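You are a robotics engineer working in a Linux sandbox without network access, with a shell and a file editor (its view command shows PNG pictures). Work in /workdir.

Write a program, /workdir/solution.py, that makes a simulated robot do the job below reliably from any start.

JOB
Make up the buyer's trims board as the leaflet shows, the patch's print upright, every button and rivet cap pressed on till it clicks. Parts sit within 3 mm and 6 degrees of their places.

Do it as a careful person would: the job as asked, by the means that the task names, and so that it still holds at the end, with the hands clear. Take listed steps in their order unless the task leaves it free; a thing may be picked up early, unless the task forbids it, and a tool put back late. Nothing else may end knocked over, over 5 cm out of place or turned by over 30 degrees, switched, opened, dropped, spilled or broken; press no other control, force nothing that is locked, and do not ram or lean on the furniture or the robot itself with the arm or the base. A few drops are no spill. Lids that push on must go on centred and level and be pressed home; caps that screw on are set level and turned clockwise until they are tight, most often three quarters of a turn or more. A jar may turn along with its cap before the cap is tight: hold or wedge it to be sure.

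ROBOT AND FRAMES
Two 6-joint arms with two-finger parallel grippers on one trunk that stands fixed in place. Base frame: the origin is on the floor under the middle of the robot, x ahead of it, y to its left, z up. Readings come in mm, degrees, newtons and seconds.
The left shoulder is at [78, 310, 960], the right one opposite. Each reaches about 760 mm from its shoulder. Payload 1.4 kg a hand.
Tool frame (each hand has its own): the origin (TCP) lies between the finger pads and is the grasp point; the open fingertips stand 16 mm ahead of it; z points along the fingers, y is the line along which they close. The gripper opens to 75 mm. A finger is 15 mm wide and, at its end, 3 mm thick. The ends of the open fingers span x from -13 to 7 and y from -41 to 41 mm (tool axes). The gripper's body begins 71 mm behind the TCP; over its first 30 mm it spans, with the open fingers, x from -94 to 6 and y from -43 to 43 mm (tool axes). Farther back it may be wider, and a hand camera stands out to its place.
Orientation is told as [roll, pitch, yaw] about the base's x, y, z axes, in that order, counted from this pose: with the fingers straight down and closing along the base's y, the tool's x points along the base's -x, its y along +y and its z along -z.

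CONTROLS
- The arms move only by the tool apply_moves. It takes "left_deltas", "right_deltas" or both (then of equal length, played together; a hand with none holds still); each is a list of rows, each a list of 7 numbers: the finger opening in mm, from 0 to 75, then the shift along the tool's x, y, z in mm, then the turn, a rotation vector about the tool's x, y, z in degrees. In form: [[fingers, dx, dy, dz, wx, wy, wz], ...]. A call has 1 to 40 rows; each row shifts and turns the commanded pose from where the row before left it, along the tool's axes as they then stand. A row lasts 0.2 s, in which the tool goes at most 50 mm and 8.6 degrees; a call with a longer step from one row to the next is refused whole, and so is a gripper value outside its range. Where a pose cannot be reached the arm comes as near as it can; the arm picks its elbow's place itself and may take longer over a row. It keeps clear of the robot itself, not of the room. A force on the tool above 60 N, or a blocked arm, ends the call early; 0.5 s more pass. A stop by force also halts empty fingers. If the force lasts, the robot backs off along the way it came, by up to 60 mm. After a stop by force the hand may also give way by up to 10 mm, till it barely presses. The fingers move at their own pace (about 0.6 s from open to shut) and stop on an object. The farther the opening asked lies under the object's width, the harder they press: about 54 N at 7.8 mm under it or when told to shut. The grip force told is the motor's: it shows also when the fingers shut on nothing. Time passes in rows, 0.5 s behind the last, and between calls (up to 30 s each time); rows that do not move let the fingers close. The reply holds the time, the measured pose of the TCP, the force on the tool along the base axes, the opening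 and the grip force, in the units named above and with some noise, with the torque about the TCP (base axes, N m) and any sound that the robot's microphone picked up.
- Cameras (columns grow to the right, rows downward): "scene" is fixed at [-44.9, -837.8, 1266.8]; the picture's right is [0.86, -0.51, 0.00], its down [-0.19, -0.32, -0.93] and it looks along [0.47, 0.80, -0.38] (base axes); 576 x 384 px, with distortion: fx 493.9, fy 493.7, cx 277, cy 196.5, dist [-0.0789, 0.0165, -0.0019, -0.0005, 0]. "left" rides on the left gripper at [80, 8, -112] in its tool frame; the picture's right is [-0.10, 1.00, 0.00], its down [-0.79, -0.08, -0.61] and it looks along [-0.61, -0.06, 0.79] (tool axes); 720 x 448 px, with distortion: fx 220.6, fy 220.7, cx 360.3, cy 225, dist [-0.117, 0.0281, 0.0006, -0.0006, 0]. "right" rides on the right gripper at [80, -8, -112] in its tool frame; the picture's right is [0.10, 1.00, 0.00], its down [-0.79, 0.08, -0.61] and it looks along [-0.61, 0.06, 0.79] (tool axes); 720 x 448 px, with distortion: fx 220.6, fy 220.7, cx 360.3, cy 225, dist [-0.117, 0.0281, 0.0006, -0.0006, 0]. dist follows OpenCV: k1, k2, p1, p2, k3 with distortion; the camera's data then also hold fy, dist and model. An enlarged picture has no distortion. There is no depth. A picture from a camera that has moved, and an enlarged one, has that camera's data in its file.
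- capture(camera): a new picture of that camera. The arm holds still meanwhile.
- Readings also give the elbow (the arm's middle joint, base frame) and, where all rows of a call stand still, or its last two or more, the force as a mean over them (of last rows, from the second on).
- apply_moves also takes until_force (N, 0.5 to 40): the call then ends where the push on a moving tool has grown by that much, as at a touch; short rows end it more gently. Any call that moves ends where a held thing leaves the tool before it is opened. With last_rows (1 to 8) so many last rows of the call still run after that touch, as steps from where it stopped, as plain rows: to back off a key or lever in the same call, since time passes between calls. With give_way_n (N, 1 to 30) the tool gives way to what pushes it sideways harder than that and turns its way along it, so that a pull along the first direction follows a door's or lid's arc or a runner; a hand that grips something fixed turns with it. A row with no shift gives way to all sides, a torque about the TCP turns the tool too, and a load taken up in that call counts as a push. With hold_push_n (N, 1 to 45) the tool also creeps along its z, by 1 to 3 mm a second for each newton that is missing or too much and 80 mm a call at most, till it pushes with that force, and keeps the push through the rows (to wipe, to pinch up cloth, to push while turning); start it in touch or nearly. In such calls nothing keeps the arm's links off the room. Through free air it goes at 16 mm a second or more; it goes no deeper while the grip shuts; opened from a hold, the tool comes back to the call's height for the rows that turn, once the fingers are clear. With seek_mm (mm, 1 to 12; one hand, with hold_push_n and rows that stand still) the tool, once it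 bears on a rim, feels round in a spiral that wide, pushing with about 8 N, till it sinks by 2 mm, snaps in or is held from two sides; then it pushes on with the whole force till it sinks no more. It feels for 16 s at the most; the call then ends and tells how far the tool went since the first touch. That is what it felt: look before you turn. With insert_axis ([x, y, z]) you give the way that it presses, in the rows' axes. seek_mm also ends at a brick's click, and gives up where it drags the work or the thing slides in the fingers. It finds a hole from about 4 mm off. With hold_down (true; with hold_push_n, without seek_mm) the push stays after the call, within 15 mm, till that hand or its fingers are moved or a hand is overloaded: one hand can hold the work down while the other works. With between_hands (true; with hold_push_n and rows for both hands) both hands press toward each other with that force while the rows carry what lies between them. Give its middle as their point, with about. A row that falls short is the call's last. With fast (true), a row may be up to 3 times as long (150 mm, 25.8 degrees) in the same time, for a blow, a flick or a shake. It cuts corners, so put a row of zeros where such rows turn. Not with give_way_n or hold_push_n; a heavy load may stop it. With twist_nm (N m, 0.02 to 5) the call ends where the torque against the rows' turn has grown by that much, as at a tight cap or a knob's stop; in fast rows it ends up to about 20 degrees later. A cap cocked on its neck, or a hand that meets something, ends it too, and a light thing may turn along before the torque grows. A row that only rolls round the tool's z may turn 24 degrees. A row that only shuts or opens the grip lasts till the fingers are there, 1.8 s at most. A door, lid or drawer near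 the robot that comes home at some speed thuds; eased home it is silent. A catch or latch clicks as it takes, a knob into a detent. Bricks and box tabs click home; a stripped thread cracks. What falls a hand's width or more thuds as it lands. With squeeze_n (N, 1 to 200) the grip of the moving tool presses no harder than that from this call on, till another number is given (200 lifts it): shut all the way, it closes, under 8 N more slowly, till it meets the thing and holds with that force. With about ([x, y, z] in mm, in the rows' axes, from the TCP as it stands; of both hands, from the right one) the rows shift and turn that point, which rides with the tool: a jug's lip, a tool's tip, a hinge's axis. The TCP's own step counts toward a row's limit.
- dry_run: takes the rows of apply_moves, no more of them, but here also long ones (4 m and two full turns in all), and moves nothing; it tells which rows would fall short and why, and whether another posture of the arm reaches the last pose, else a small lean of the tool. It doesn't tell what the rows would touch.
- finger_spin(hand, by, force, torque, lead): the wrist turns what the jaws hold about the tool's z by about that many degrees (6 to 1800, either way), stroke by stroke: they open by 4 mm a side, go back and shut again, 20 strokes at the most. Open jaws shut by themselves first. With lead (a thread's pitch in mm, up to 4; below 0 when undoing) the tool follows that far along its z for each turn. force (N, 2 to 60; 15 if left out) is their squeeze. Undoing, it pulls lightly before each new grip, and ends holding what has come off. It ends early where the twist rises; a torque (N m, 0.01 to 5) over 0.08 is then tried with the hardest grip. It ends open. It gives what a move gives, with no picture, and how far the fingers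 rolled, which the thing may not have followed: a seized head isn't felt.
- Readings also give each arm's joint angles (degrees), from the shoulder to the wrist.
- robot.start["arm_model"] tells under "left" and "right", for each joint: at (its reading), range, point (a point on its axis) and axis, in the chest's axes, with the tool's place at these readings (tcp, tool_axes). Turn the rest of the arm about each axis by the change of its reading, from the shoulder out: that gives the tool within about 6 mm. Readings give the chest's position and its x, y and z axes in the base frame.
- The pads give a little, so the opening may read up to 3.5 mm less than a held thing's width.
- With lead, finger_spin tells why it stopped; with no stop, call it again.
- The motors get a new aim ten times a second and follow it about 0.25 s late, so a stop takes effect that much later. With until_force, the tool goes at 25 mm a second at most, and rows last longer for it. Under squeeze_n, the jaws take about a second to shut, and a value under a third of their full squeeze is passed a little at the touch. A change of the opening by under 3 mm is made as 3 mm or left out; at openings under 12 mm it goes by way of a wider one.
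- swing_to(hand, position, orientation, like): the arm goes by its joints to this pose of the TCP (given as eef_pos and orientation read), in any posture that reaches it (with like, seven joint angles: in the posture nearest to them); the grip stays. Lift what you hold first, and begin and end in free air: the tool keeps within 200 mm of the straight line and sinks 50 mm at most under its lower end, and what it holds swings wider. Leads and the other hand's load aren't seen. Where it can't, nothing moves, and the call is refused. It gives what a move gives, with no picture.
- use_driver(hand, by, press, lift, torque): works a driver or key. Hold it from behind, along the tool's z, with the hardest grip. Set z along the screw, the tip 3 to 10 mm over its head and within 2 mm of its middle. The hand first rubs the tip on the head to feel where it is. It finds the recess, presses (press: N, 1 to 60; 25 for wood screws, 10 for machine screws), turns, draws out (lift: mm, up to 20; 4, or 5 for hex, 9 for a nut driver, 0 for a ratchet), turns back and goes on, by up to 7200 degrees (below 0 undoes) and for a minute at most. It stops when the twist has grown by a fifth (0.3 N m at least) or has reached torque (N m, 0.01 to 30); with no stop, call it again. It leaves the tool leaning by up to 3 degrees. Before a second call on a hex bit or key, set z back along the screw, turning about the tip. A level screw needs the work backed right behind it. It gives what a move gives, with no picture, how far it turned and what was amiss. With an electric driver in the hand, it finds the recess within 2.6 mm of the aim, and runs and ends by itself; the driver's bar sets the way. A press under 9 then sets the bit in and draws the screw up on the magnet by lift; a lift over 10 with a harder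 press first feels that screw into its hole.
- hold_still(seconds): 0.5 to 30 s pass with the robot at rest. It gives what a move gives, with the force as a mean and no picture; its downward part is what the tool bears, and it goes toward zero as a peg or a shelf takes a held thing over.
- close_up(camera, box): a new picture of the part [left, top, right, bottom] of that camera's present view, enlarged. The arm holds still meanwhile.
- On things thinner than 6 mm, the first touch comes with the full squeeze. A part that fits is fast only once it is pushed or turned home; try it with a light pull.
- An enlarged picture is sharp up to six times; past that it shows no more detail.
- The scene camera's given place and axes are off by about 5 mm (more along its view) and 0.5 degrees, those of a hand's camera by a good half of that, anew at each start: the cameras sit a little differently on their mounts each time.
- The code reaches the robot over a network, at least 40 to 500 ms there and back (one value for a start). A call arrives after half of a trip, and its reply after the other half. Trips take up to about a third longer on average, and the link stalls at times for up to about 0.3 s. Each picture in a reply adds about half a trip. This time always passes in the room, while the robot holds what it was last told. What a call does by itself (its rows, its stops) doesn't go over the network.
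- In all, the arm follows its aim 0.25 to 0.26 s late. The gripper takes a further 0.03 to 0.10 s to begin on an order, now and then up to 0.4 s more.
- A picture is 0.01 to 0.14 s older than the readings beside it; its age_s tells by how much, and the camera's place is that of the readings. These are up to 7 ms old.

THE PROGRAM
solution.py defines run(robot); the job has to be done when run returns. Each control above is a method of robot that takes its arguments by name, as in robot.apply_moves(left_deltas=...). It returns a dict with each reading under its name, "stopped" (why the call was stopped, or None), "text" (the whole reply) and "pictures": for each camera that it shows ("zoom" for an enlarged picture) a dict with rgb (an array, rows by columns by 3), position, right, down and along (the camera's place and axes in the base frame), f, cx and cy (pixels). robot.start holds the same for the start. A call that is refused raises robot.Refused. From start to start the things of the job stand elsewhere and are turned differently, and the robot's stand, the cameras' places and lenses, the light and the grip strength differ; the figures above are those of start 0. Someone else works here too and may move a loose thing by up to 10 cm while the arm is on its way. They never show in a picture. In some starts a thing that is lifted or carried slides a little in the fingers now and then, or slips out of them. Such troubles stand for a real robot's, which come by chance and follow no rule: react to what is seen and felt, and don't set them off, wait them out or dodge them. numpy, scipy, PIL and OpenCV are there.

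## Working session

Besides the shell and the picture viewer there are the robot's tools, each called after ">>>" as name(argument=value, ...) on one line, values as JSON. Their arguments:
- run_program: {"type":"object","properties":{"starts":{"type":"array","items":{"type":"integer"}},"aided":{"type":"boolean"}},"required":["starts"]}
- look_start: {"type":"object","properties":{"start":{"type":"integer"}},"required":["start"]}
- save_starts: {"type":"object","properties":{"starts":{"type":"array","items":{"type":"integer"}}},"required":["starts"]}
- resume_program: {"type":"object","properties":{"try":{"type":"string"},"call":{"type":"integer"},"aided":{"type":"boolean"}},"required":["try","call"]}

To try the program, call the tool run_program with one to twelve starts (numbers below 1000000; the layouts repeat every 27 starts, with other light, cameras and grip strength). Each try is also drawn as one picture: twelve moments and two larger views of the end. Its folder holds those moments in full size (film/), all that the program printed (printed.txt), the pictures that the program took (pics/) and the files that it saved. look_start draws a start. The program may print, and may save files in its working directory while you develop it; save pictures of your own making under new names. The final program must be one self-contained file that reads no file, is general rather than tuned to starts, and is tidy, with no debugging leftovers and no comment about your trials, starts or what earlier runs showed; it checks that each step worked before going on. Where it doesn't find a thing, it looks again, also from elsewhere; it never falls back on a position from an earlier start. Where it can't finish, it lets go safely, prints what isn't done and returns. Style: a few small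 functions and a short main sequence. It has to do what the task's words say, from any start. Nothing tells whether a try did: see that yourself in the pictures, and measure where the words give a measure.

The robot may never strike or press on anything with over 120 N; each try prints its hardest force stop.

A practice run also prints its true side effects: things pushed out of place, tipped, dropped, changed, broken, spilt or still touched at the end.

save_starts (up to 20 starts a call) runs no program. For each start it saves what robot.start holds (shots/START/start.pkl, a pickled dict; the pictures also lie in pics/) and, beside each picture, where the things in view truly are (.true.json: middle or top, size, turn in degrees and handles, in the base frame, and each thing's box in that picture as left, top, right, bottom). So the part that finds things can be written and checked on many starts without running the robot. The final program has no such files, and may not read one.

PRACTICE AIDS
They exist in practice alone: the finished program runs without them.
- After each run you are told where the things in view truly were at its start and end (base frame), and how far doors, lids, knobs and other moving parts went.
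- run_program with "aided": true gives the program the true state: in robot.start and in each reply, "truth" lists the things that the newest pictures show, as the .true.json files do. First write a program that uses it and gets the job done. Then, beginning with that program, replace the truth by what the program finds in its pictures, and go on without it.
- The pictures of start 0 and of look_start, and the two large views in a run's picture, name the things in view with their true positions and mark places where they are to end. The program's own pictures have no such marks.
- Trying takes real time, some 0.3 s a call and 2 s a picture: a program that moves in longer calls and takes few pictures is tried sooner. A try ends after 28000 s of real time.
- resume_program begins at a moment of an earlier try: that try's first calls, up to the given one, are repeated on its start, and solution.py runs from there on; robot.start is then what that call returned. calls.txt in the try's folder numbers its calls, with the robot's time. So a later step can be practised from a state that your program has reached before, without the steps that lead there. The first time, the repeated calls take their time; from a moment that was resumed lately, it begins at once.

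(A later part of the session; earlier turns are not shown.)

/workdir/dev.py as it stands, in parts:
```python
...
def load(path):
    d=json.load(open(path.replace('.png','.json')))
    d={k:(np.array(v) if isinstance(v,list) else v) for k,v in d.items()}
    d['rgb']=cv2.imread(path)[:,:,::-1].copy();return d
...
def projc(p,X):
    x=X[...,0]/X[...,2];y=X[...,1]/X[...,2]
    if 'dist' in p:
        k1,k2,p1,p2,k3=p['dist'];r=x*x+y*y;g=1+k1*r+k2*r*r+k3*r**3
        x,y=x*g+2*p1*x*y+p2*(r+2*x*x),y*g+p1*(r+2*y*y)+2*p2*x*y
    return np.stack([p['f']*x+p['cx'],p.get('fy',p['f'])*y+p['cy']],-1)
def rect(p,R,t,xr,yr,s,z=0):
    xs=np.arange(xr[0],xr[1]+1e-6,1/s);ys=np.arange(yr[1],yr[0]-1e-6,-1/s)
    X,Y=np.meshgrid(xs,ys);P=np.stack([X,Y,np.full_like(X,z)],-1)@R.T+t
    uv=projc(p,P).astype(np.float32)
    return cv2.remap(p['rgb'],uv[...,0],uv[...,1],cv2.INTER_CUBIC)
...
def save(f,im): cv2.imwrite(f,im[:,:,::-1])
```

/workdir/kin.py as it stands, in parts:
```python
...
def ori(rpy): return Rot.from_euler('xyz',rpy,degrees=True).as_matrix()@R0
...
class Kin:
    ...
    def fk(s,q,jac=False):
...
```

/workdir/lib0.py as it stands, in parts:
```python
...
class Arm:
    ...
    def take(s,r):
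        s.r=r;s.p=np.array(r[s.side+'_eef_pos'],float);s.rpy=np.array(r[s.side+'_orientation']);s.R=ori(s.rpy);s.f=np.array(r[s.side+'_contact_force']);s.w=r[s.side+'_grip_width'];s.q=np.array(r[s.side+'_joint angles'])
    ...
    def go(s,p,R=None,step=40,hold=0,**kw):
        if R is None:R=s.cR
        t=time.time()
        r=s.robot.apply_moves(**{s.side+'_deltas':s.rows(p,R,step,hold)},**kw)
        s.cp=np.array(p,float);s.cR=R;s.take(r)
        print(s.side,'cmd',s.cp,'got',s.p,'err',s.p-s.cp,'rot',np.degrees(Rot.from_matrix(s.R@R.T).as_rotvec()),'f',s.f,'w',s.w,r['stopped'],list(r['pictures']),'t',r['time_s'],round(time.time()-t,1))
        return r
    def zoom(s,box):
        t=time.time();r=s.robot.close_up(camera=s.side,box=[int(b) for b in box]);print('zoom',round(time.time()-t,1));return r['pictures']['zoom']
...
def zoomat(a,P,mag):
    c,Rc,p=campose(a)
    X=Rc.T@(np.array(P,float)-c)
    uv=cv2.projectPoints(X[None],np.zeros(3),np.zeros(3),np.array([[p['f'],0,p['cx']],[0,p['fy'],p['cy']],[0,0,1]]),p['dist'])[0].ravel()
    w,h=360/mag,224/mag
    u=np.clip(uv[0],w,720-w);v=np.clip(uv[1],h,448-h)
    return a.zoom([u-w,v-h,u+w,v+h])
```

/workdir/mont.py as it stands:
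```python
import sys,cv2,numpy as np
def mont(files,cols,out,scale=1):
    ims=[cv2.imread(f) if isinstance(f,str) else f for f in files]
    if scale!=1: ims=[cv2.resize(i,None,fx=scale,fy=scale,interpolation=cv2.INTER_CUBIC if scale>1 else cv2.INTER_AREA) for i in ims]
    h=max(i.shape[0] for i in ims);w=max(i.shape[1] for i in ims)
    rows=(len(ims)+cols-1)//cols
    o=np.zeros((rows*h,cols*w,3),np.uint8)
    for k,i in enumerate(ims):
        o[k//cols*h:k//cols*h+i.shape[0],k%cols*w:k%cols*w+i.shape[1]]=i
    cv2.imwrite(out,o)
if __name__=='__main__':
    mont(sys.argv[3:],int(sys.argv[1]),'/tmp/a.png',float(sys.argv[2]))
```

>>> run_program(starts=[4])

```text
start 4: the program ran to its end; ended at 13 s after 19 calls; force stops 0; side effects: none; picture: runs/007_start4/film.png
truly, at the start (base frame, mm): trims board middle [438.0, 222.0, 762.0], turned -87.0 degrees; button fly sample middle [367.0, 599.0, 762.0], turned -110.0 degrees; zip sample middle [345.0, 538.0, 764.0], turned -110.0 degrees; waistband patch middle [365.0, 441.0, 762.0], turned -110.0 degrees; pocket sample middle [280.0, 473.0, 762.0], turned -110.0 degrees; sample spool middle [473.0, 22.0, 770.0], turned -72.0 degrees; sample spool middle [520.0, -120.0, 770.0], turned -72.0 degrees; fly button middle [400.0, -107.0, 766.0], turned -72.0 degrees; fly button middle [369.0, -12.0, 766.0], turned -72.0 degrees; fly button middle [415.0, -154.0, 766.0], turned -72.0 degrees; fly button middle [384.0, -59.0, 766.0], turned -72.0 degrees; rivet cap middle [421.0, 5.0, 765.0], turned -72.0 degrees; rivet cap middle [436.0, -42.0, 765.0], turned -72.0 degrees; rivet cap middle [452.0, -90.0, 765.0], turned -72.0 degrees; rivet cap middle [468.0, -137.0, 765.0], turned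 -72.0 degrees; rivet cap middle [489.0, -25.0, 765.0], turned -72.0 degrees
truly, at the end (base frame, mm): trims board middle [438.0, 222.0, 762.0], turned -87.0 degrees; button fly sample middle [367.0, 599.0, 762.0], turned -110.0 degrees; zip sample middle [345.0, 538.0, 764.0], turned -110.0 degrees; waistband patch middle [365.0, 441.0, 762.0], turned -110.0 degrees; pocket sample middle [280.0, 473.0, 762.0], turned -110.0 degrees; sample spool middle [473.0, 22.0, 770.0], turned -72.0 degrees; sample spool middle [520.0, -120.0, 770.0], turned -72.0 degrees; fly button middle [400.0, -107.0, 766.0], turned -72.0 degrees; fly button middle [369.0, -12.0, 766.0], turned -72.0 degrees; fly button middle [415.0, -154.0, 766.0], turned -72.0 degrees; fly button middle [384.0, -59.0, 766.0], turned -72.0 degrees; rivet cap middle [421.0, 5.0, 765.0], turned -72.0 degrees; rivet cap middle [436.0, -42.0, 765.0], turned -72.0 degrees; rivet cap middle [452.0, -90.0, 765.0], turned -72.0 degrees; rivet cap middle [468.0, -137.0, 765.0], turned -72.0 degrees; rivet cap middle [489.0, -25.0, 765.0], turned -72.0 degrees
left hand would fall short: row 1 (row 1: joint 4 at its end (1 is at the shoulder); short by 277.0 mm and 0.0 degrees; no clear posture reaches the last pose from here)
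dict_keys(['stopped', 'text', 'left hand would fall short', 'pictures'])
time_s: 1.6
left_eef_pos: [229.6, 639.4, 962.3]
left_orientation: [0.6, -0.3, 28.1]
left_contact_force: [-3.8, -5.5, -2.9]
left_ft_torque: [0.04, 0.0, -0.02]
left_grip_width: 75.0
left_grip_force: 0.0
left_joint angles: [-59.8, 32.6, 0.0, 66.5, 80.3, 90.3, -31.7]
left_elbow: [142.0, 439.8, 1182.0]
r
time_s: 3.0
left_eef_pos: [230.1, 639.6, 961.6]
left_orientation: [0.2, -0.6, 72.1]
left_contact_force: [-3.3, -6.5, -3.5]
left_ft_torque: [0.06, 0.04, -0.02]
left_grip_width: 75.0
left_grip_force: 0.0
left_joint angles: [-64.2, 34.6, 0.0, 63.4, 81.4, 90.3, 7.9]
left_elbow: [133.9, 453.0, 1177.2]
ri
time_s: 4.3
left_eef_pos: [230.9, 639.2, 957.1]
left_orientation: [0.7, 0.3, 117.4]
left_contact_force: [2.8, 6.1, 3.2]
left_ft_torque: [-0.03, 0.09, -0.05]
left_grip_width: 75.0
left_grip_force: 0.0
left_joint angles: [-68.2, 31.6, 0.0, 69.3, 79.8, 90.2, 49.2]
left_elbow: [118.9, 447.1, 1185.1]
rig
left cmd [230. 640. 960.] got [230.5 639.2 957. ] err [ 0.5 -0.8 -3. ] rot [-0.64  0.57 -0.4 ] f [1.4 4.  0.8] w 75.0 None [] t 6.4 0.7
zoom 0.7
left cmd [230. 640. 960.] got [230.7 639.3 956.6] err [ 0.7 -0.7 -3.4] rot [-0.46  0.44 -0.4 ] f [2.1 4.4 1.4] w 50.0 None [] t 8.6 0.8
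zoom 0.5
left cmd [230. 640. 960.] got [230.5 639.1 956.5] err [ 0.5 -0.9 -3.5] rot [-0.59  0.48 -0.4 ] f [ 1.6  0.1 -0.7] w 19.0 None [] t 10.8 0.9
zoom 0.5
left cmd [230. 640. 960.] got [230.7 639.2 956.5] err [ 0.7 -0.8 -3.5] rot [-0.5   0.53 -0.3 ] f [1.  2.9 0.6] w 0.0 None [] t 12.9 0.9
zoom 0.6
```

```bash
cd /workdir; d=$(ls -d runs/*|tail -1); head -8 $d/printed.txt; python3 mont.py 3 0.9 $(ls $d/pics/*zoom.png | head -12)
```

```text
left hand would fall short: row 1 (row 1: joint 4 at its end (1 is at the shoulder); short by 277.0 mm and 0.0 degrees; no clear posture reaches the last pose from here)
dict_keys(['stopped', 'text', 'left hand would fall short', 'pictures'])
time_s: 1.6
left_eef_pos: [229.6, 639.4, 962.3]
left_orientation: [0.6, -0.3, 28.1]
left_contact_force: [-3.8, -5.5, -2.9]
left_ft_torque: [0.04, 0.0, -0.02]
left_grip_width: 75.0
```

View /tmp/a.png

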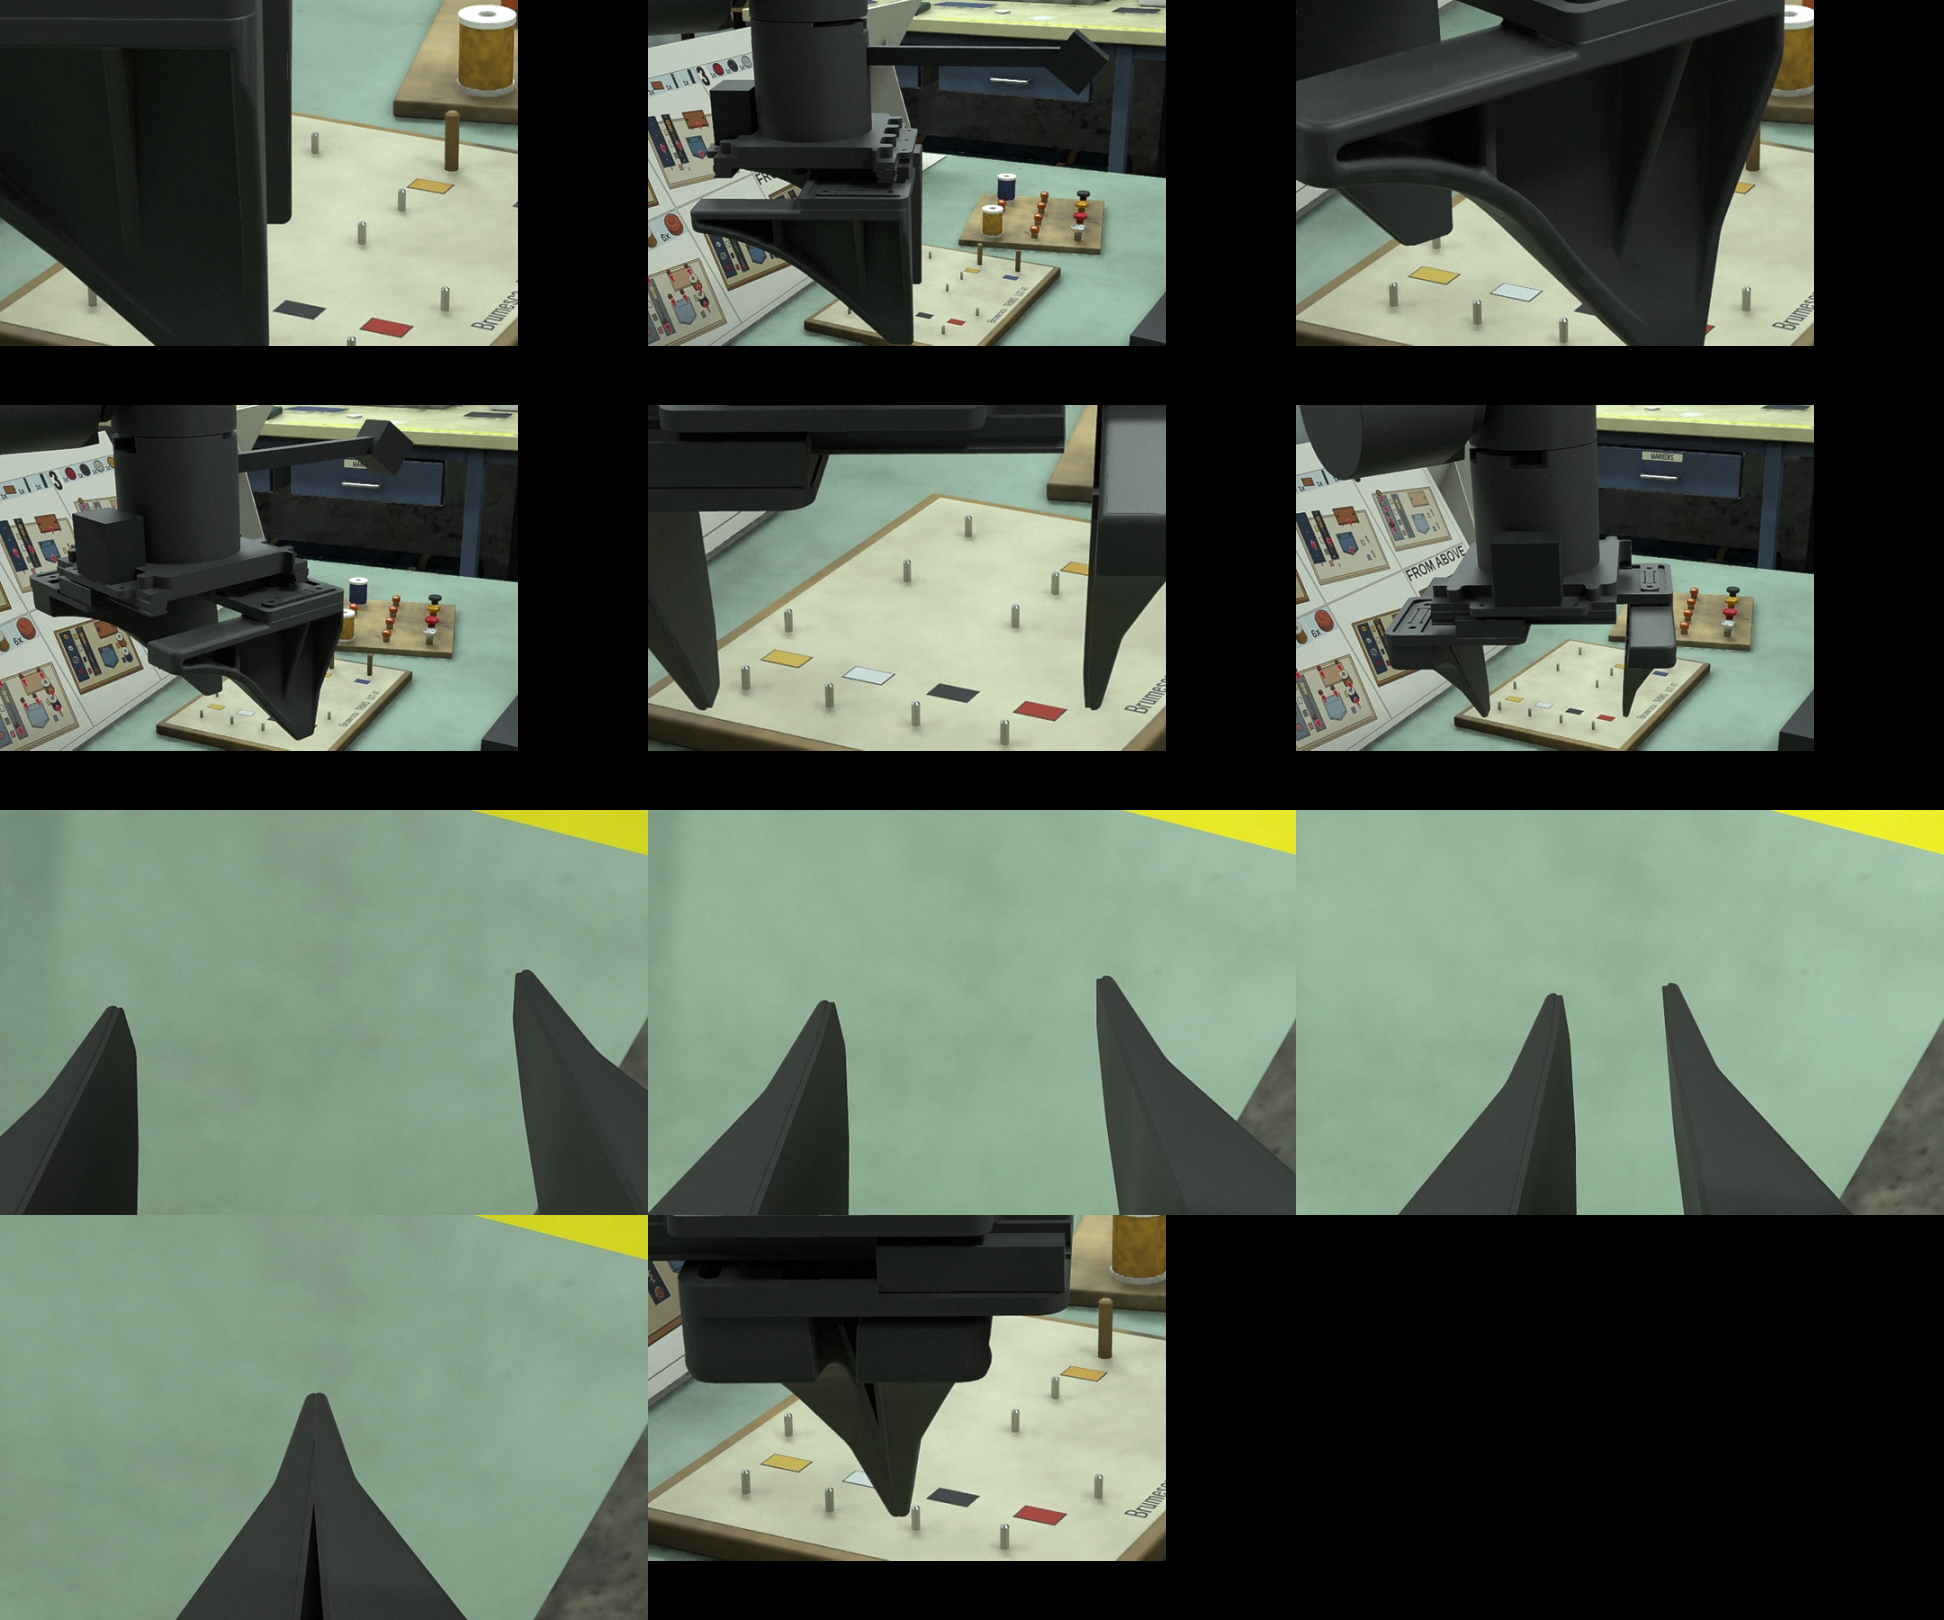

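```bash
cd /workdir; cat > trk.py <<'E'
from dev import *
def camR(p):
    U,_,V=np.linalg.svd(np.array([p['right'],p['down'],p['along']]));return U@V
def project(p,P): return projc(p,(P-p['position'])@camR(p).T)
def poly(pts,z=0,step=3,trim=1.0):
    pts=np.array(pts,float);P=[];N=[];I=[]
    for i,(a,b) in enumerate(zip(pts,np.roll(pts,-1,0))):
        L=np.linalg.norm(b-a);d=(b-a)/L;n=max(2,int((L-2*trim)/step))
        for s in np.linspace(trim,L-trim,n): P.append([*(a+s*d),z]);N.append([d[1],-d[0],0]);I.append(i)
    return np.array(P),np.array(N),np.array(I)
def box(x0,x1,y0,y1): return [(x0,y0),(x1,y0),(x1,y1),(x0,y1)]
def profiles(img,uv,n,r):
    s=np.arange(-r,r+.01,.5)
    m=(uv[:,None]+s[None,:,None]*n[:,None]).astype(np.float32)
    return s,cv2.remap(img,m[...,0],m[...,1],cv2.INTER_CUBIC,borderMode=cv2.BORDER_REPLICATE)
def measure(p,g,P,N,sign,r):
    uv=project(p,P);T=np.cross([0,0,1.],N) if False else N[1]
    t=project(p,P+.1*N[1])-uv;n=np.c_[t[:,1],-t[:,0]];n/=np.linalg.norm(n,axis=1)[:,None]
    n*=np.sign(((project(p,P+.1*N[0])-uv)*n).sum(1))[:,None]
    s,pr=profiles(g,uv,n,r+1)
    d=(pr[:,2:]-pr[:,:-2])*sign[:,None];s=s[1:-1]
    k=np.clip((d*np.exp(-.5*(s/r)**2)).argmax(1),1,len(s)-2);i=np.arange(len(k))
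    a,b,c=d[i,k-1],d[i,k],d[i,k+1]
    off=s[k]+.25*np.clip((a-c)/np.minimum(a-2*b+c,-1e-6),-2,2)
    h,w=g.shape
    ok=(b>3)&(uv[:,0]>r)&(uv[:,0]<w-r)&(uv[:,1]>r)&(uv[:,1]<h-r)&(pr.max(1)>110)
    return uv+off[:,None]*n,n,ok
G0=dict(card=[-122.2,122.2,-88.5,88.5],s0=[-69.7,-58.3,52.6,69.7],s1=[-69.7,-58.3,16.2,33.2],s2=[-69.7,-58.3,-19.9,-2.9],s3=[-69.7,-58.3,-56.3,-39.3],s4=[65.7,77,-14.3,2.7],s5=[65.7,77,-62.7,-45.7])
def board_model(G):
    P=[];N=[];S=[];ID=[]
    for j,(k,b) in enumerate(G.items()):
        a,n,i=poly(box(*b),0,3 if k=='card' else 1.2,1.2);P.append(a);N.append(n);S.append(np.full(len(a),-1 if k=='card' else 1));ID.append(j*4+np.array([2,1,3,0])[i])
    return np.vstack(P),np.vstack(N),np.concatenate(S),np.concatenate(ID)
def gray(p): return cv2.GaussianBlur(p['rgb'].astype(np.float32).mean(2),(0,0),.8)
def fit(pics,M,R,t,rs=(12,8,5,3,2,2)):
    P,N,S=M[:3];T=np.cross([0,0,1.],N);gs=[gray(p) for p in pics]
    for r in rs:
        obs=[measure(p,g,P@R.T+t,(N@R.T,T@R.T),S,r) for p,g in zip(pics,gs)]
        for it in range(5):
            W=P@R.T+t;A=[];b=[]
            for p,(uv,n,ok) in zip(pics,obs):
                u0=project(p,W[ok]);g=np.stack([((project(p,W[ok]+.01*e)-u0)*n[ok]).sum(1)*100 for e in np.eye(3)],1)
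                A.append(np.c_[np.cross(W[ok]-t,g),g]);b.append(((uv[ok]-u0)*n[ok]).sum(1))
            A=np.vstack(A);b=np.concatenate(b);c=max(r*.7**it*.7,.4);w=1/(1+(b/c)**2)**2
            x=np.linalg.solve(A.T@(A*w[:,None])+np.diag([100]*3+[.01]*3),A.T@(w*b))
            R=Rot.from_rotvec(x[:3]).as_matrix()@R;t=t+x[3:]
    return R,t,obs,b
def draw(p,P,col=(255,0,0),im=None):
    im=p['rgb'].copy() if im is None else im
    for u in project(p,P):
        if abs(u).max()<3000: cv2.circle(im,(int(u[0]*16),int(u[1]*16)),12,col,-1,cv2.LINE_AA,4)
    return im
E
cat > t2.py <<'E'
from trk import *
from scipy.optimize import least_squares
import pickle
fs=sorted(glob.glob('runs/006_start0/pics/*zoom.png'))[:11]
pics=[load(f) for f in fs];groups=[[p] for p in pics[:5]]+[pics[5:]]
G={k:list(v) for k,v in G0.items()}
poses=[(Rot.from_euler('xyz',[-.81,-.41,-94.44],degrees=True).as_matrix(),np.array([539.44,95.32,749.1]))]*6
for rep in range(6):
    M=board_model(G);res=[];ids=[]
    for k,g in enumerate(groups):
        R,t,obs,b=fit(g,M,*poses[k],rs=(30,20,12,8,5,3,2,2) if rep==0 else (2,2));poses[k]=(R,t)
        if rep==5:print(t,Rot.from_matrix(R).as_euler('xyz',degrees=True),len(b),(abs(b)<.5).mean(),np.median(abs(b)))
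        if k==5:
          for p,(uv,n,ok) in zip(g,obs):
            W=M[0]@R.T+t;u0=project(p,W);sc=((project(p,W+M[1]@R.T*.1)-u0)*n).sum(1)*10
            res.append((((uv-u0)*n).sum(1)/sc)[ok]);ids.append(M[3][ok])
    res=np.concatenate(res);ids=np.concatenate(ids)
    for j,k in enumerate(G):
        for e in range(4):
            if j>0 or e>=2: G[k][e]+=np.median(res[ids==j*4+e])*(1 if e%2 else -1)
for k,v in G.items():print(k,np.array(v),(v[0]+v[1])/2,(v[2]+v[3])/2,v[1]-v[0],v[3]-v[2])
pickle.dump((G,poses),open('/tmp/G.pkl','wb'))
E
python3 t2.py
```

```text
[539.66  95.04 749.04] [ -0.68  -0.39 -94.51] 489 0.8957055214723927 0.16742466086968716
[540.32  96.04 750.7 ] [ -0.59  -0.55 -94.52] 457 0.912472647702407 0.20129998477947939
[542.81  95.93 751.16] [ -0.65  -0.32 -94.26] 425 0.8847058823529412 0.19385793921888464
[540.07  94.6  749.72] [ -0.69  -0.13 -94.49] 380 0.8947368421052632 0.20333362212165582
[542.35  99.26 750.71] [ -0.66  -0.42 -94.24] 455 0.9120879120879121 0.18567989430562906
[541.41  98.67 750.29] [ -0.89  -0.23 -94.19] 1098 0.9134790528233151 0.12782365900104808
card [-122.2   122.2   -88.49   88.57] 0.0 0.038184783936088706 244.4 177.05401796187667
s0 [-69.77 -58.29  51.81  69.61] -64.03338834684108 60.70937436964307 11.481190741500626 17.798487433371314
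s1 [-69.8  -58.18  15.58  33.46] -63.99013602027901 24.5209753955547 11.61075951490087 17.88458767208941
s2 [-69.6  -58.37 -20.46  -3.17] -63.9827505404682 -11.814243435184192 11.232007309338627 17.29631489953107
s3 [-69.62 -58.3  -56.8  -39.42] -63.95976881276217 -48.10628825537706 11.316874809315252 17.382013054842176
s4 [ 65.4   76.9  -14.61   2.97] 71.15201670334407 -5.819859852838979 11.495651264133073 17.586437911921475
s5 [ 65.58  76.87 -62.86 -45.54] 71.22479874982358 -54.20227695008462 11.298441810442881 17.321141953916353
```

```bash
cd /workdir; sed -n '/^def rv/,/^if __name__/p' kin.py | head -n -1 >> lib0.py; cat >> lib0.py <<'E'
def nik(K,p,R,q):
    q=np.array(q,float)
    for i in range(20):
        p0,R_,J,_=K.fk(q,True)
        e=np.r_[p-p0,np.degrees(Rot.from_matrix(R@R_.T).as_rotvec())]
        q=q+np.clip(np.linalg.solve(J,e),-10,10)
        if abs(e).max()<1e-4:break
    return q
def Rz(a): return Rot.from_euler('z',a,degrees=True).as_matrix()
E
cat > main0.py <<'E'
def run(robot):
    L=Arm(robot,'left');K=Kin(robot.start,'left');log=[]
    B=np.array([346,136,756.]);RB=Rz(170)
    pins=[(-94.5,60.75),(-94.5,24.5),(-94.5,-11.8),(-94.5,-48.1),(-39.7,73.5),(-39.7,-61.2),(3.6,-5.8),(41.8,-5.8),(27,55.5),(84.7,55.5),(93,-5.8),(93,-54.2)]
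    def swing(P,o):
        r=robot.swing_to(hand='left',position=[float(x) for x in P],orientation=o);L.take(r);L.cp=np.array(P,float);L.cR=ori(o)
    for y in (-100,-30,50):
        swing(B+Rz(y)@[110,0,110],[0,-20,y]);L.go(L.cp,hold=4)
        g=[zoomat(L,B,1.7)]
        for x in pins: g.append(zoomat(L,B+RB@[*x,5],5))
        log.append(('pins',g))
    swing([460,100,830],[0,-20,-25]);L.go(L.cp,hold=4)
    q0=nik(K,L.cp,L.cR,L.q[[0,1,3,4,5,6]])
    for j in range(6):
        q=q0.copy()
        for d in [1]*8+[-1]*16+[1]*8:
            q[j]+=.15*d
            L.go(*K.fk(q))
            z=L.zoom([210,40,510,226])
            log.append(('step',j,q.copy(),L.p,L.rpy,L.q,L.f,z))
    pickle.dump(log,open('log.pkl','wb'))
E
cat lib0.py main0.py > solution.py
```

```text
(no output)
```

>>> run_program(starts=[19])

```text
start 19: the program ran to its end; ended at 258 s after 431 calls; force stops 0; side effects: none; picture: runs/008_start19/film.png
truly, at the start (base frame, mm): trims board middle [346.0, 136.0, 764.0], turned 170.0 degrees; button fly sample middle [474.0, 463.0, 764.0], turned -90.0 degrees; zip sample middle [474.0, 398.0, 766.0], turned -90.0 degrees; waistband patch middle [527.0, 314.0, 764.0], turned -90.0 degrees; pocket sample middle [432.0, 313.0, 763.0], turned -90.0 degrees; sample spool middle [519.0, -180.0, 772.0], turned -127.0 degrees; sample spool middle [429.0, -300.0, 772.0], turned -127.0 degrees; fly button middle [371.0, -194.0, 767.0], turned -127.0 degrees; fly button middle [430.0, -114.0, 767.0], turned -127.0 degrees; fly button middle [341.0, -234.0, 767.0], turned -127.0 degrees; fly button middle [400.0, -154.0, 767.0], turned -127.0 degrees; rivet cap middle [474.0, -147.0, 766.0], turned -127.0 degrees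; rivet cap middle [445.0, -187.0, 766.0], turned -127.0 degrees; rivet cap middle [415.0, -227.0, 766.0], turned -127.0 degrees; rivet cap middle [385.0, -267.0, 766.0], turned -127.0 degrees; rivet cap middle [489.0, -220.0, 766.0], turned -127.0 degrees
truly, at the end (base frame, mm): trims board middle [346.0, 136.0, 764.0], turned 170.0 degrees; button fly sample middle [474.0, 463.0, 764.0], turned -90.0 degrees; zip sample middle [474.0, 398.0, 766.0], turned -90.0 degrees; waistband patch middle [527.0, 314.0, 764.0], turned -90.0 degrees; pocket sample middle [432.0, 313.0, 763.0], turned -90.0 degrees; sample spool middle [519.0, -180.0, 772.0], turned -127.0 degrees; sample spool middle [429.0, -300.0, 772.0], turned -127.0 degrees; fly button middle [371.0, -194.0, 767.0], turned -127.0 degrees; fly button middle [430.0, -114.0, 767.0], turned -127.0 degrees; fly button middle [341.0, -234.0, 767.0], turned -127.0 degrees; fly button middle [400.0, -154.0, 767.0], turned -127.0 degrees; rivet cap middle [474.0, -147.0, 766.0], turned -127.0 degrees; rivet cap middle [445.0, -187.0, 766.0], turned -127.0 degrees; rivet cap middle [415.0, -227.0, 766.0], turned -127.0 degrees; rivet cap middle [385.0, -267.0, 766.0], turned -127.0 degrees; rivet cap middle [489.0, -220.0, 766.0], turned -127.0 degrees

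left cmd [460.05 100.1  830.  ] got [460.4  99.7 830.8] err [ 0.35 -0.4   0.8 ] rot [-0.34  0.05  0.54] f [ 0.3 -0.2  0.8] w 74.9 None [] t 239.4 0.5
zoom 0.8
left cmd [460.1  100.21 830.  ] got [460.4  99.7 830.8] err [ 0.3  -0.51  0.8 ] rot [-0.39  0.07  0.68] f [0.9 0.  1. ] w 74.9 None [] t 240.7 0.5
zoom 0.7
left cmd [460.15 100.31 830.  ] got [460.6 100.  830.9] err [ 0.45 -0.31  0.9 ] rot [-0.27  0.01  0.29] f [0.6 0.3 1.3] w 74.9 None [] t 241.9 0.6
zoom 0.8
left cmd [460.2  100.42 830.  ] got [460.6 100.  830.8] err [ 0.4  -0.42  0.8 ] rot [-0.31  0.04  0.43] f [ 0.5 -1.  -0.1] w 74.9 None [] t 243.1 0.5
zoom 0.6
left cmd [460.25 100.52 830.  ] got [460.6 100.  830.8] err [ 0.35 -0.52  0.8 ] rot [-0.36  0.06  0.57] f [ 0.8  0.2 -0.4] w 74.9 None [] t 244.3 0.6
zoom 0.6
left cmd [460.3  100.62 830.  ] got [460.6 100.1 830.8] err [ 0.3  -0.52  0.8 ] rot [-0.32  0.04  0.65] f [1.4 0.5 0. ] w 74.9 None [] t 245.5 0.5
zoom 0.6
left cmd [460.35 100.73 830.  ] got [460.5 100.5 830.9] err [ 0.15 -0.23  0.9 ] rot [-0.2  -0.02  0.25] f [ 0.8 -0.1  0.2] w 74.9 None [] t 246.7 0.5
zoom 0.5
left cmd [460.4  100.83 830.  ] got [460.5 100.5 831. ] err [ 0.1  -0.33  1.  ] rot [-0.25  0.    0.4 ] f [ 0.7  0.2 -0.1] w 74.9 None [] t 247.9 0.5
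zoom 0.6
left cmd [460.35 100.73 830.  ] got [460.5 100.5 830.9] err [ 0.15 -0.23  0.9 ] rot [-0.2  -0.02  0.25] f [0.5 0.7 0. ] w 74.9 None [] t 249.1 0.5
zoom 0.6
left cmd [460.3  100.62 830.  ] got [460.5 100.7 830.9] err [0.2  0.08 0.9 ] rot [-0.24  0.    0.18] f [ 1.1 -0.5  0.5] w 74.9 None [] t 250.3 0.5
zoom 0.6
left cmd [460.25 100.52 830.  ] got [460.6 100.7 830.9] err [0.35 0.18 0.9 ] rot [-0.19 -0.02  0.04] f [-0.4  0.3  0. ] w 74.9 None [] t 251.5 0.5
zoom 0.6
left cmd [460.2  100.42 830.  ] got [460.6 100.7 830.9] err [0.4  0.28 0.9 ] rot [-0.14 -0.04 -0.1 ] f [ 0.9 -0.2  0.2] w 74.9 None [] t 252.7 0.6
zoom 0.6
left cmd [460.15 100.31 830.  ] got [460.6 100.7 830.9] err [0.45 0.39 0.9 ] rot [-0.1  -0.06 -0.24] f [-0.1  0.3  0.3] w 74.9 None [] t 253.9 0.5
zoom 0.6
left cmd [460.1  100.21 830.  ] got [460.4 100.4 830.9] err [0.3  0.19 0.9 ] rot [-0.05 -0.09 -0.08] f [0.1 0.4 0.3] w 74.9 None [] t 255.2 0.5
zoom 0.7
left cmd [460.05 100.1  830.  ] got [460.4 100.4 830.9] err [0.35 0.3  0.9 ] rot [-0.09 -0.07 -0.26] f [ 0.4  0.  -0.1] w 74.9 None [] t 256.4 0.5
zoom 0.6
left cmd [460. 100. 830.] got [460.4 100.4 830.9] err [0.4 0.4 0.9] rot [-0.04 -0.09 -0.4 ] f [-0.1  0.4  0.5] w 74.9 None [] t 257.6 0.5
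zoom 0.6
```

```bash
cd /workdir; d=$(ls -d runs/*|tail -1); ls $d; ls $d/pics | wc -l; ls; df -h . | tail -1
```

```text
calls.txt
film
film.png
log.pkl
pics
printed.txt
solution.py
468
dev.py
kin.py
lib0.py
main0.py
mont.py
pics
reach.py
runs
shots
solution.py
start0
t1.py
t2.py
tab.py
trk.py
/dev/vda        252G  1.8G   80G   3% /
```

```bash
cd /workdir; python3 -c "import matplotlib; print(matplotlib.__version__)"; cat > t3.py <<'E'
from trk import *
from lib0 import Kin,nik,ori
import pickle
log=pickle.load(open('runs/008_start19/log.pkl','rb'))
G,_=pickle.load(open('/tmp/G.pkl','rb'));M=board_model(G)
st=pickle.load(open('shots/19/start.pkl','rb'));K=Kin(st,'left')
Rb=Rot.from_euler('z',170,degrees=True).as_matrix();tb=np.array([346,136,756.])
steps=[l for l in log if l[0]=='step']
R,t,o,b=fit([steps[0][-1]],M,Rb,tb,rs=(40,30,20,12,8,5,3,2,2))
print(t,Rot.from_matrix(R).as_euler('xyz',degrees=True),len(b),np.median(abs(b)))
save('/tmp/b.png',draw(steps[0][-1],M[0]@R.T+t))
p0=st['pictures']['left'];Rt=ori(st['left_orientation']);Rct=Rt.T@camR(p0).T;tc=Rt.T@(p0['position']-st['left_eef_pos'])
out=[];R0_,t0=R,t
for l in steps:
    _,j,q,p,rpy,qq,f,z=l
    R,t,o,b=fit([z],M,R,t,rs=(8,4,2,2))
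    Rtool=camR(z).T@Rct.T
    qm=nik(K,p,Rtool,q)
    D=R0_@R.T;pt=D@(p-t)+t0
    qt=nik(K,pt,D@Rtool,q)
    out.append((j,q,qm,qt,p,pt,f))
pickle.dump(out,open('/tmp/o.pkl','wb'))
np.set_printoptions(precision=2,linewidth=250)
for j in range(6):
    o=[x for x in out if x[0]==j];q0=o[-1][1][j]
    print('J',j);
    for k,nm in((1,'cmd '),(2,'read'),(3,'true')):print(nm,' '.join('%4.0f'%(100*(x[k][j]-q0)) for x in o))
E
python3 t3.py
```

```text
[340.42 127.77 756.76] [  1.76  -1.38 171.54] 236 0.11031826434718507
J 0
cmd    15   30   45   60   75   90  105  120  105   90   75   60   45   30   15    0  -15  -30  -45  -60  -75  -90 -105 -120 -105  -90  -75  -60  -45  -30  -15    0
read   -2   -3   -1   31   49   74   91   95   93   88   81   74   67   62   51   36   19  -11  -10  -24  -40  -58  -73  -91  -88  -88  -77  -70  -64  -61  -39  -21
true   -2   -1   -4   26   47   74   90   93   93   94   94   95   95   95   83   67   51   19   20   11   -8  -28  -41  -61  -59  -59  -63  -64  -66  -64  -43  -24
J 1
cmd    15   30   45   60   75   90  105  120  105   90   75   60   45   30   15    0  -15  -30  -45  -60  -75  -90 -105 -120 -105  -90  -75  -60  -45  -30  -15    0
read  -28  -32  -15   -4   -6    1    1   30   31   29   29   30   28   31   30   29   24   26   26   26   25   24   11  -18  -18  -20  -17  -19  -19  -16  -15  -15
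true  -38  -42  -24  -12  -11   -5   -6   28   29   25   27   30   28   33   30   29   31   28   29   28   29   30   14  -25  -25  -28  -29  -30  -24  -17  -16  -17
J 2
cmd    15   30   45   60   75   90  105  120  105   90   75   60   45   30   15    0  -15  -30  -45  -60  -75  -90 -105 -120 -105  -90  -75  -60  -45  -30  -15    0
read   27   33   47   47   67   66   95  100  100   98  100   99   69   67   56   50   53   37    3   -3  -30  -95 -101 -110 -107  -99 -103  -94  -55  -57  -43   -5
true   34   41   52   51   58   61   89   93   92   83   89   90   77   63   58   52   52   51   13    9   -9  -65  -62  -61  -56  -50  -51  -49  -23  -28  -19   12
J 3
cmd    15   30   45   60   75   90  105  120  105   90   75   60   45   30   15    0  -15  -30  -45  -60  -75  -90 -105 -120 -105  -90  -75  -60  -45  -30  -15    0
read  -21  -21  -20   31   32   32   89   85   85   86   76   73   75    3    6    5    7  -31  -31  -32  -30  -77  -79  -77  -77  -77  -77  -64  -62  -63  -63  -52
true  -40  -40  -42    9   11   12   76   71   72   74   62   61   64  -11   -8  -10  -11  -54  -53  -54  -53  -97 -100  -97  -97  -97  -96  -85  -82  -86  -84  -74
J 4
cmd    15   30   45   60   75   90  105  120  105   90   75   60   45   30   15    0  -15  -30  -45  -60  -75  -90 -105 -120 -105  -90  -75  -60  -45  -30  -15    0
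read   -2   -4   -4   20   20   35   35   31   35   35   35   30   30   30   30   14   12   -6   -6   -7  -71  -71  -71  -71  -71  -71  -71  -62  -65  -63  -62  -41
true   -6   -9  -10   10    8   23   24   19   22   23   22   24   22   23   23   14   12   -4   -6   -6  -66  -64  -66  -66  -65  -66  -67  -70  -69  -68  -63  -53
J 5
cmd    15   30   45   60   75   90  105  120  105   90   75   60   45   30   15    0  -15  -30  -45  -60  -75  -90 -105 -120 -105  -90  -75  -60  -45  -30  -15    0
read   -9   -9   20   20   20   48   48   80   79   79   76   76   76   51   34   36   36   36  -24  -24  -24  -27  -88  -88  -88  -85  -85  -85  -85  -50  -50  -50
true  -13  -13   16   15   15   43   43   74   74   74   73   73   73   53   37   39   39   38  -23  -23  -24  -25  -82  -83  -82  -83  -81  -82  -81  -55  -55  -55Traceback (most recent call last):
  File "<string>", line 1, in <module>
    import matplotlib; print(matplotlib.__version__)
    ^^^^^^^^^^^^^^^^^
ModuleNotFoundError: No module named 'matplotlib'
```

View /tmp/b.png

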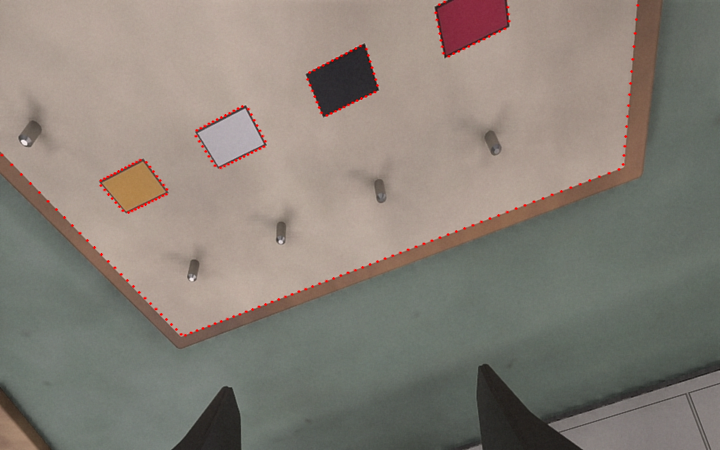

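```bash
cd /workdir; sed -i 's/^        print(s.side,/        VERB and print(s.side,/; s/;print(.zoom.,round(time.time()-t,1))//' lib0.py; cat >> lib0.py <<'E'
VERB=False
def path(a,poses,**kw):
    rows=[]
    for p,R in poses:
        rows.append([float(x) for x in [a.g,*(a.cR.T@(p-a.cp)),*np.degrees(Rot.from_matrix(a.cR.T@R).as_rotvec())]]);a.cp,a.cR=np.array(p),R
    r=a.robot.apply_moves(**{a.side+'_deltas':rows},**kw);a.take(r);return r
def swing(a,P,o):
    r=a.robot.swing_to(hand=a.side,position=[float(x) for x in P],orientation=[float(x) for x in o]);a.take(r);a.cp=np.array(P,float);a.cR=ori(o)
E
cat > main0.py <<'E'
def run(robot):
    L=Arm(robot,'left');K=Kin(robot.start,'left');log=[];rng=np.random.default_rng(0)
    P=np.array([460,100,830.]);R=ori([0,-20,-25])
    swing(L,P,[0,-20,-25]);L.go(L.cp,hold=4)
    q0=nik(K,L.cp,L.cR,L.q[[0,1,3,4,5,6]])
    for style in range(5):
        for k in range(12):
            p=P+rng.uniform(-1.5,1.5,3)*[1,1,2]
            q=nik(K,p,R,q0);qu=nik(K,p+[0,0,12],R,q)
            sg=np.sign(q-qu);sg[[0,4,5]]=1
            qs=qu-sg*[1.2,1.5,1.5,1.5,1.5,1.5]
            lin=lambda a,b,n:[a+(b-a)*(i+1)/n for i in range(n)]
            if style==0: qq=[qs,qs,qs]+lin(qs,qu,2)+lin(qu,q,2)
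            if style==1: qq=[qs,qs,qs]+lin(qs,qu,3)+lin(qu,q,6)
            if style==2: qq=[qs,qs,qs]+lin(qs,q,2)
            if style==3: qq=[qs,qs,qs]+lin(qs,q,6)
            if style==4: qq=[q-sg*a*(-1)**i for i,a in enumerate([2,1.6,1.3,1.1,.9,.75,.6,.5,.4,.3,.2,.1])]+[q]
            path(L,[K.fk(x) for x in qq+[q]])
            z=L.zoom([210,40,510,226])
            log.append((style,p,L.p,z,qu-q))
    pickle.dump(log,open('log.pkl','wb'))
E
cat lib0.py main0.py > solution.py
cat > t4.py <<'E'
from trk import *
from lib0 import Kin,nik,ori
import pickle
log=pickle.load(open(sorted(glob.glob('runs/*/log.pkl'))[-1],'rb'))
G,_=pickle.load(open('/tmp/G.pkl','rb'));M=board_model(G)
R=Rot.from_euler('xyz',[1.76,-1.38,171.54],degrees=True).as_matrix();t=np.array([340.42,127.77,756.76]);R0_,t0=R,t
out={}
for st,pc,p,z,dq in log:
    R,t,o,b=fit([z],M,R,t,rs=(20,12,8,4,2,2))
    pt=R0_@R.T@(p-t)+t0
    out.setdefault(st,[]).append(np.r_[p-pc,pt-pc])
print(dq)
for st,o in out.items():
    o=np.array(o)[1:];print(st,'mean',o.mean(0),'std',o.std(0),'max',abs(o-o.mean(0)).max(0))
E
```

```text
(no output)
```

>>> run_program(starts=[19])

```text
start 19: the program ran to its end; ended at 186 s after 122 calls; force stops 0; side effects: none; picture: runs/009_start19/film.png
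truly, at the start (base frame, mm): trims board middle [346.0, 136.0, 764.0], turned 170.0 degrees; button fly sample middle [474.0, 463.0, 764.0], turned -90.0 degrees; zip sample middle [474.0, 398.0, 766.0], turned -90.0 degrees; waistband patch middle [527.0, 314.0, 764.0], turned -90.0 degrees; pocket sample middle [432.0, 313.0, 763.0], turned -90.0 degrees; sample spool middle [519.0, -180.0, 772.0], turned -127.0 degrees; sample spool middle [429.0, -300.0, 772.0], turned -127.0 degrees; fly button middle [371.0, -194.0, 767.0], turned -127.0 degrees; fly button middle [430.0, -114.0, 767.0], turned -127.0 degrees; fly button middle [341.0, -234.0, 767.0], turned -127.0 degrees; fly button middle [400.0, -154.0, 767.0], turned -127.0 degrees; rivet cap middle [474.0, -147.0, 766.0], turned -127.0 degrees; rivet cap middle [445.0, -187.0, 766.0], turned -127.0 degrees; rivet cap middle [415.0, -227.0, 766.0], turned -127.0 degrees; rivet cap middle [385.0, -267.0, 766.0], turned -127.0 degrees; rivet cap middle [489.0, -220.0, 766.0], turned -127.0 degrees
truly, at the end (base frame, mm): trims board middle [346.0, 136.0, 764.0], turned 170.0 degrees; button fly sample middle [474.0, 463.0, 764.0], turned -90.0 degrees; zip sample middle [474.0, 398.0, 766.0], turned -90.0 degrees; waistband patch middle [527.0, 314.0, 764.0], turned -90.0 degrees; pocket sample middle [432.0, 313.0, 763.0], turned -90.0 degrees; sample spool middle [519.0, -180.0, 772.0], turned -127.0 degrees; sample spool middle [429.0, -300.0, 772.0], turned -127.0 degrees; fly button middle [371.0, -194.0, 767.0], turned -127.0 degrees; fly button middle [430.0, -114.0, 767.0], turned -127.0 degrees; fly button middle [341.0, -234.0, 767.0], turned -127.0 degrees; fly button middle [400.0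, -154.0, 767.0], turned -127.0 degrees; rivet cap middle [474.0, -147.0, 766.0], turned -127.0 degrees; rivet cap middle [445.0, -187.0, 766.0], turned -127.0 degrees; rivet cap middle [415.0, -227.0, 766.0], turned -127.0 degrees; rivet cap middle [385.0, -267.0, 766.0], turned -127.0 degrees; rivet cap middle [489.0, -220.0, 766.0], turned -127.0 degrees
```

```bash
cd /workdir; python3 t4.py
```

```text
[ 0.   -1.02 -1.25  2.27  0.    0.  ]
0 mean [ 2.89 -0.46  7.34  2.79 -0.4   7.8 ] std [0.37 0.59 0.41 0.4  0.65 0.44] max [0.76 1.16 0.74 0.78 1.15 0.82]
1 mean [ 2.08 -0.74  5.41  1.99 -0.84  5.77] std [0.35 0.28 0.65 0.4  0.39 0.67] max [0.72 0.55 1.05 0.8  0.82 1.21]
2 mean [ 3.66 -0.76  6.66  3.57 -0.57  7.16] std [0.7  0.89 1.12 0.64 0.96 1.12] max [1.24 1.82 1.93 1.24 1.98 1.89]
3 mean [ 1.65 -1.22  4.46  1.66 -1.26  4.75] std [0.71 0.45 0.97 0.77 0.51 1.  ] max [1.73 0.86 1.78 1.93 0.9  1.87]
4 mean [-1.93 -1.04 -2.98 -2.41 -2.29 -3.05] std [0.66 0.51 0.89 0.67 0.68 0.95] max [1.1  0.99 1.98 1.02 1.51 2.02]
```

```bash
cd /workdir
cat > t5.py <<'E'
from trk import *
from mont import mont
import pickle
log=pickle.load(open('runs/008_start19/log.pkl','rb'))
G,_=pickle.load(open('/tmp/G.pkl','rb'));M=board_model(G)
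pins=[(-94.5,60.75),(-94.5,24.5),(-94.5,-11.8),(-94.5,-48.1),(-39.7,73.5),(-39.7,-61.2),(3.6,-5.8),(41.8,-5.8),(27,55.5),(84.7,55.5),(93,-5.8),(93,-54.2)]
R=Rot.from_euler('xyz',[1.76,-1.38,171.54],degrees=True).as_matrix();t=np.array([340.42,127.77,756.76])
ims=[];V=[]
for l in log[:3]:
    g=l[1]
    R1,t1,o,b=fit(g[:1],M,R,t,rs=(30,20,12,8,4,2,2))
    R1,t1,o,b=fit(g,M,R1,t1,rs=(6,4,2,2));print(t1,Rot.from_matrix(R1).as_euler('xyz',degrees=True),len(b),np.median(abs(b)))
    V.append((g,R1,t1))
    for p,x in zip(g[1:],pins):
        # view on the vertical plane through the pin, facing the camera
        P=R1@[*x,0]+t1;d=R1.T@(p['position']-P);d[2]=0;d/=np.linalg.norm(d)
        u=np.cross([0,0,1],d);Rv=R1@np.c_[u,[0,0,1],d]
        H=(-5,16) if x[0]<90 else (12,33)
        im=rect(p,camR(p)@Rv,camR(p)@(P-p['position']),(-5,5),H,15)
        im[:,75]=im[:,75]*.5+[127,0,0]
        for z in (0,10,27):
            v=int((H[1]-z)*15)
            if 0<=v<len(im):im[v]=im[v]*.5+[127,0,0]
        ims.append(im[:,:,::-1])
mont(ims,12,'/tmp/a.png');pickle.dump(V,open('/tmp/V.pkl','wb'))
E
python3 t5.py
```

```text
[338.43 137.74 752.3 ] [  1.86  -2.12 171.24] 539 0.19943174797483232
[340.35 129.47 755.3 ] [  1.66  -1.29 171.93] 1061 0.33613813631750233
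[353.66 128.29 753.21] [  0.09   0.63 172.31] 678 0.22943489894448602
```

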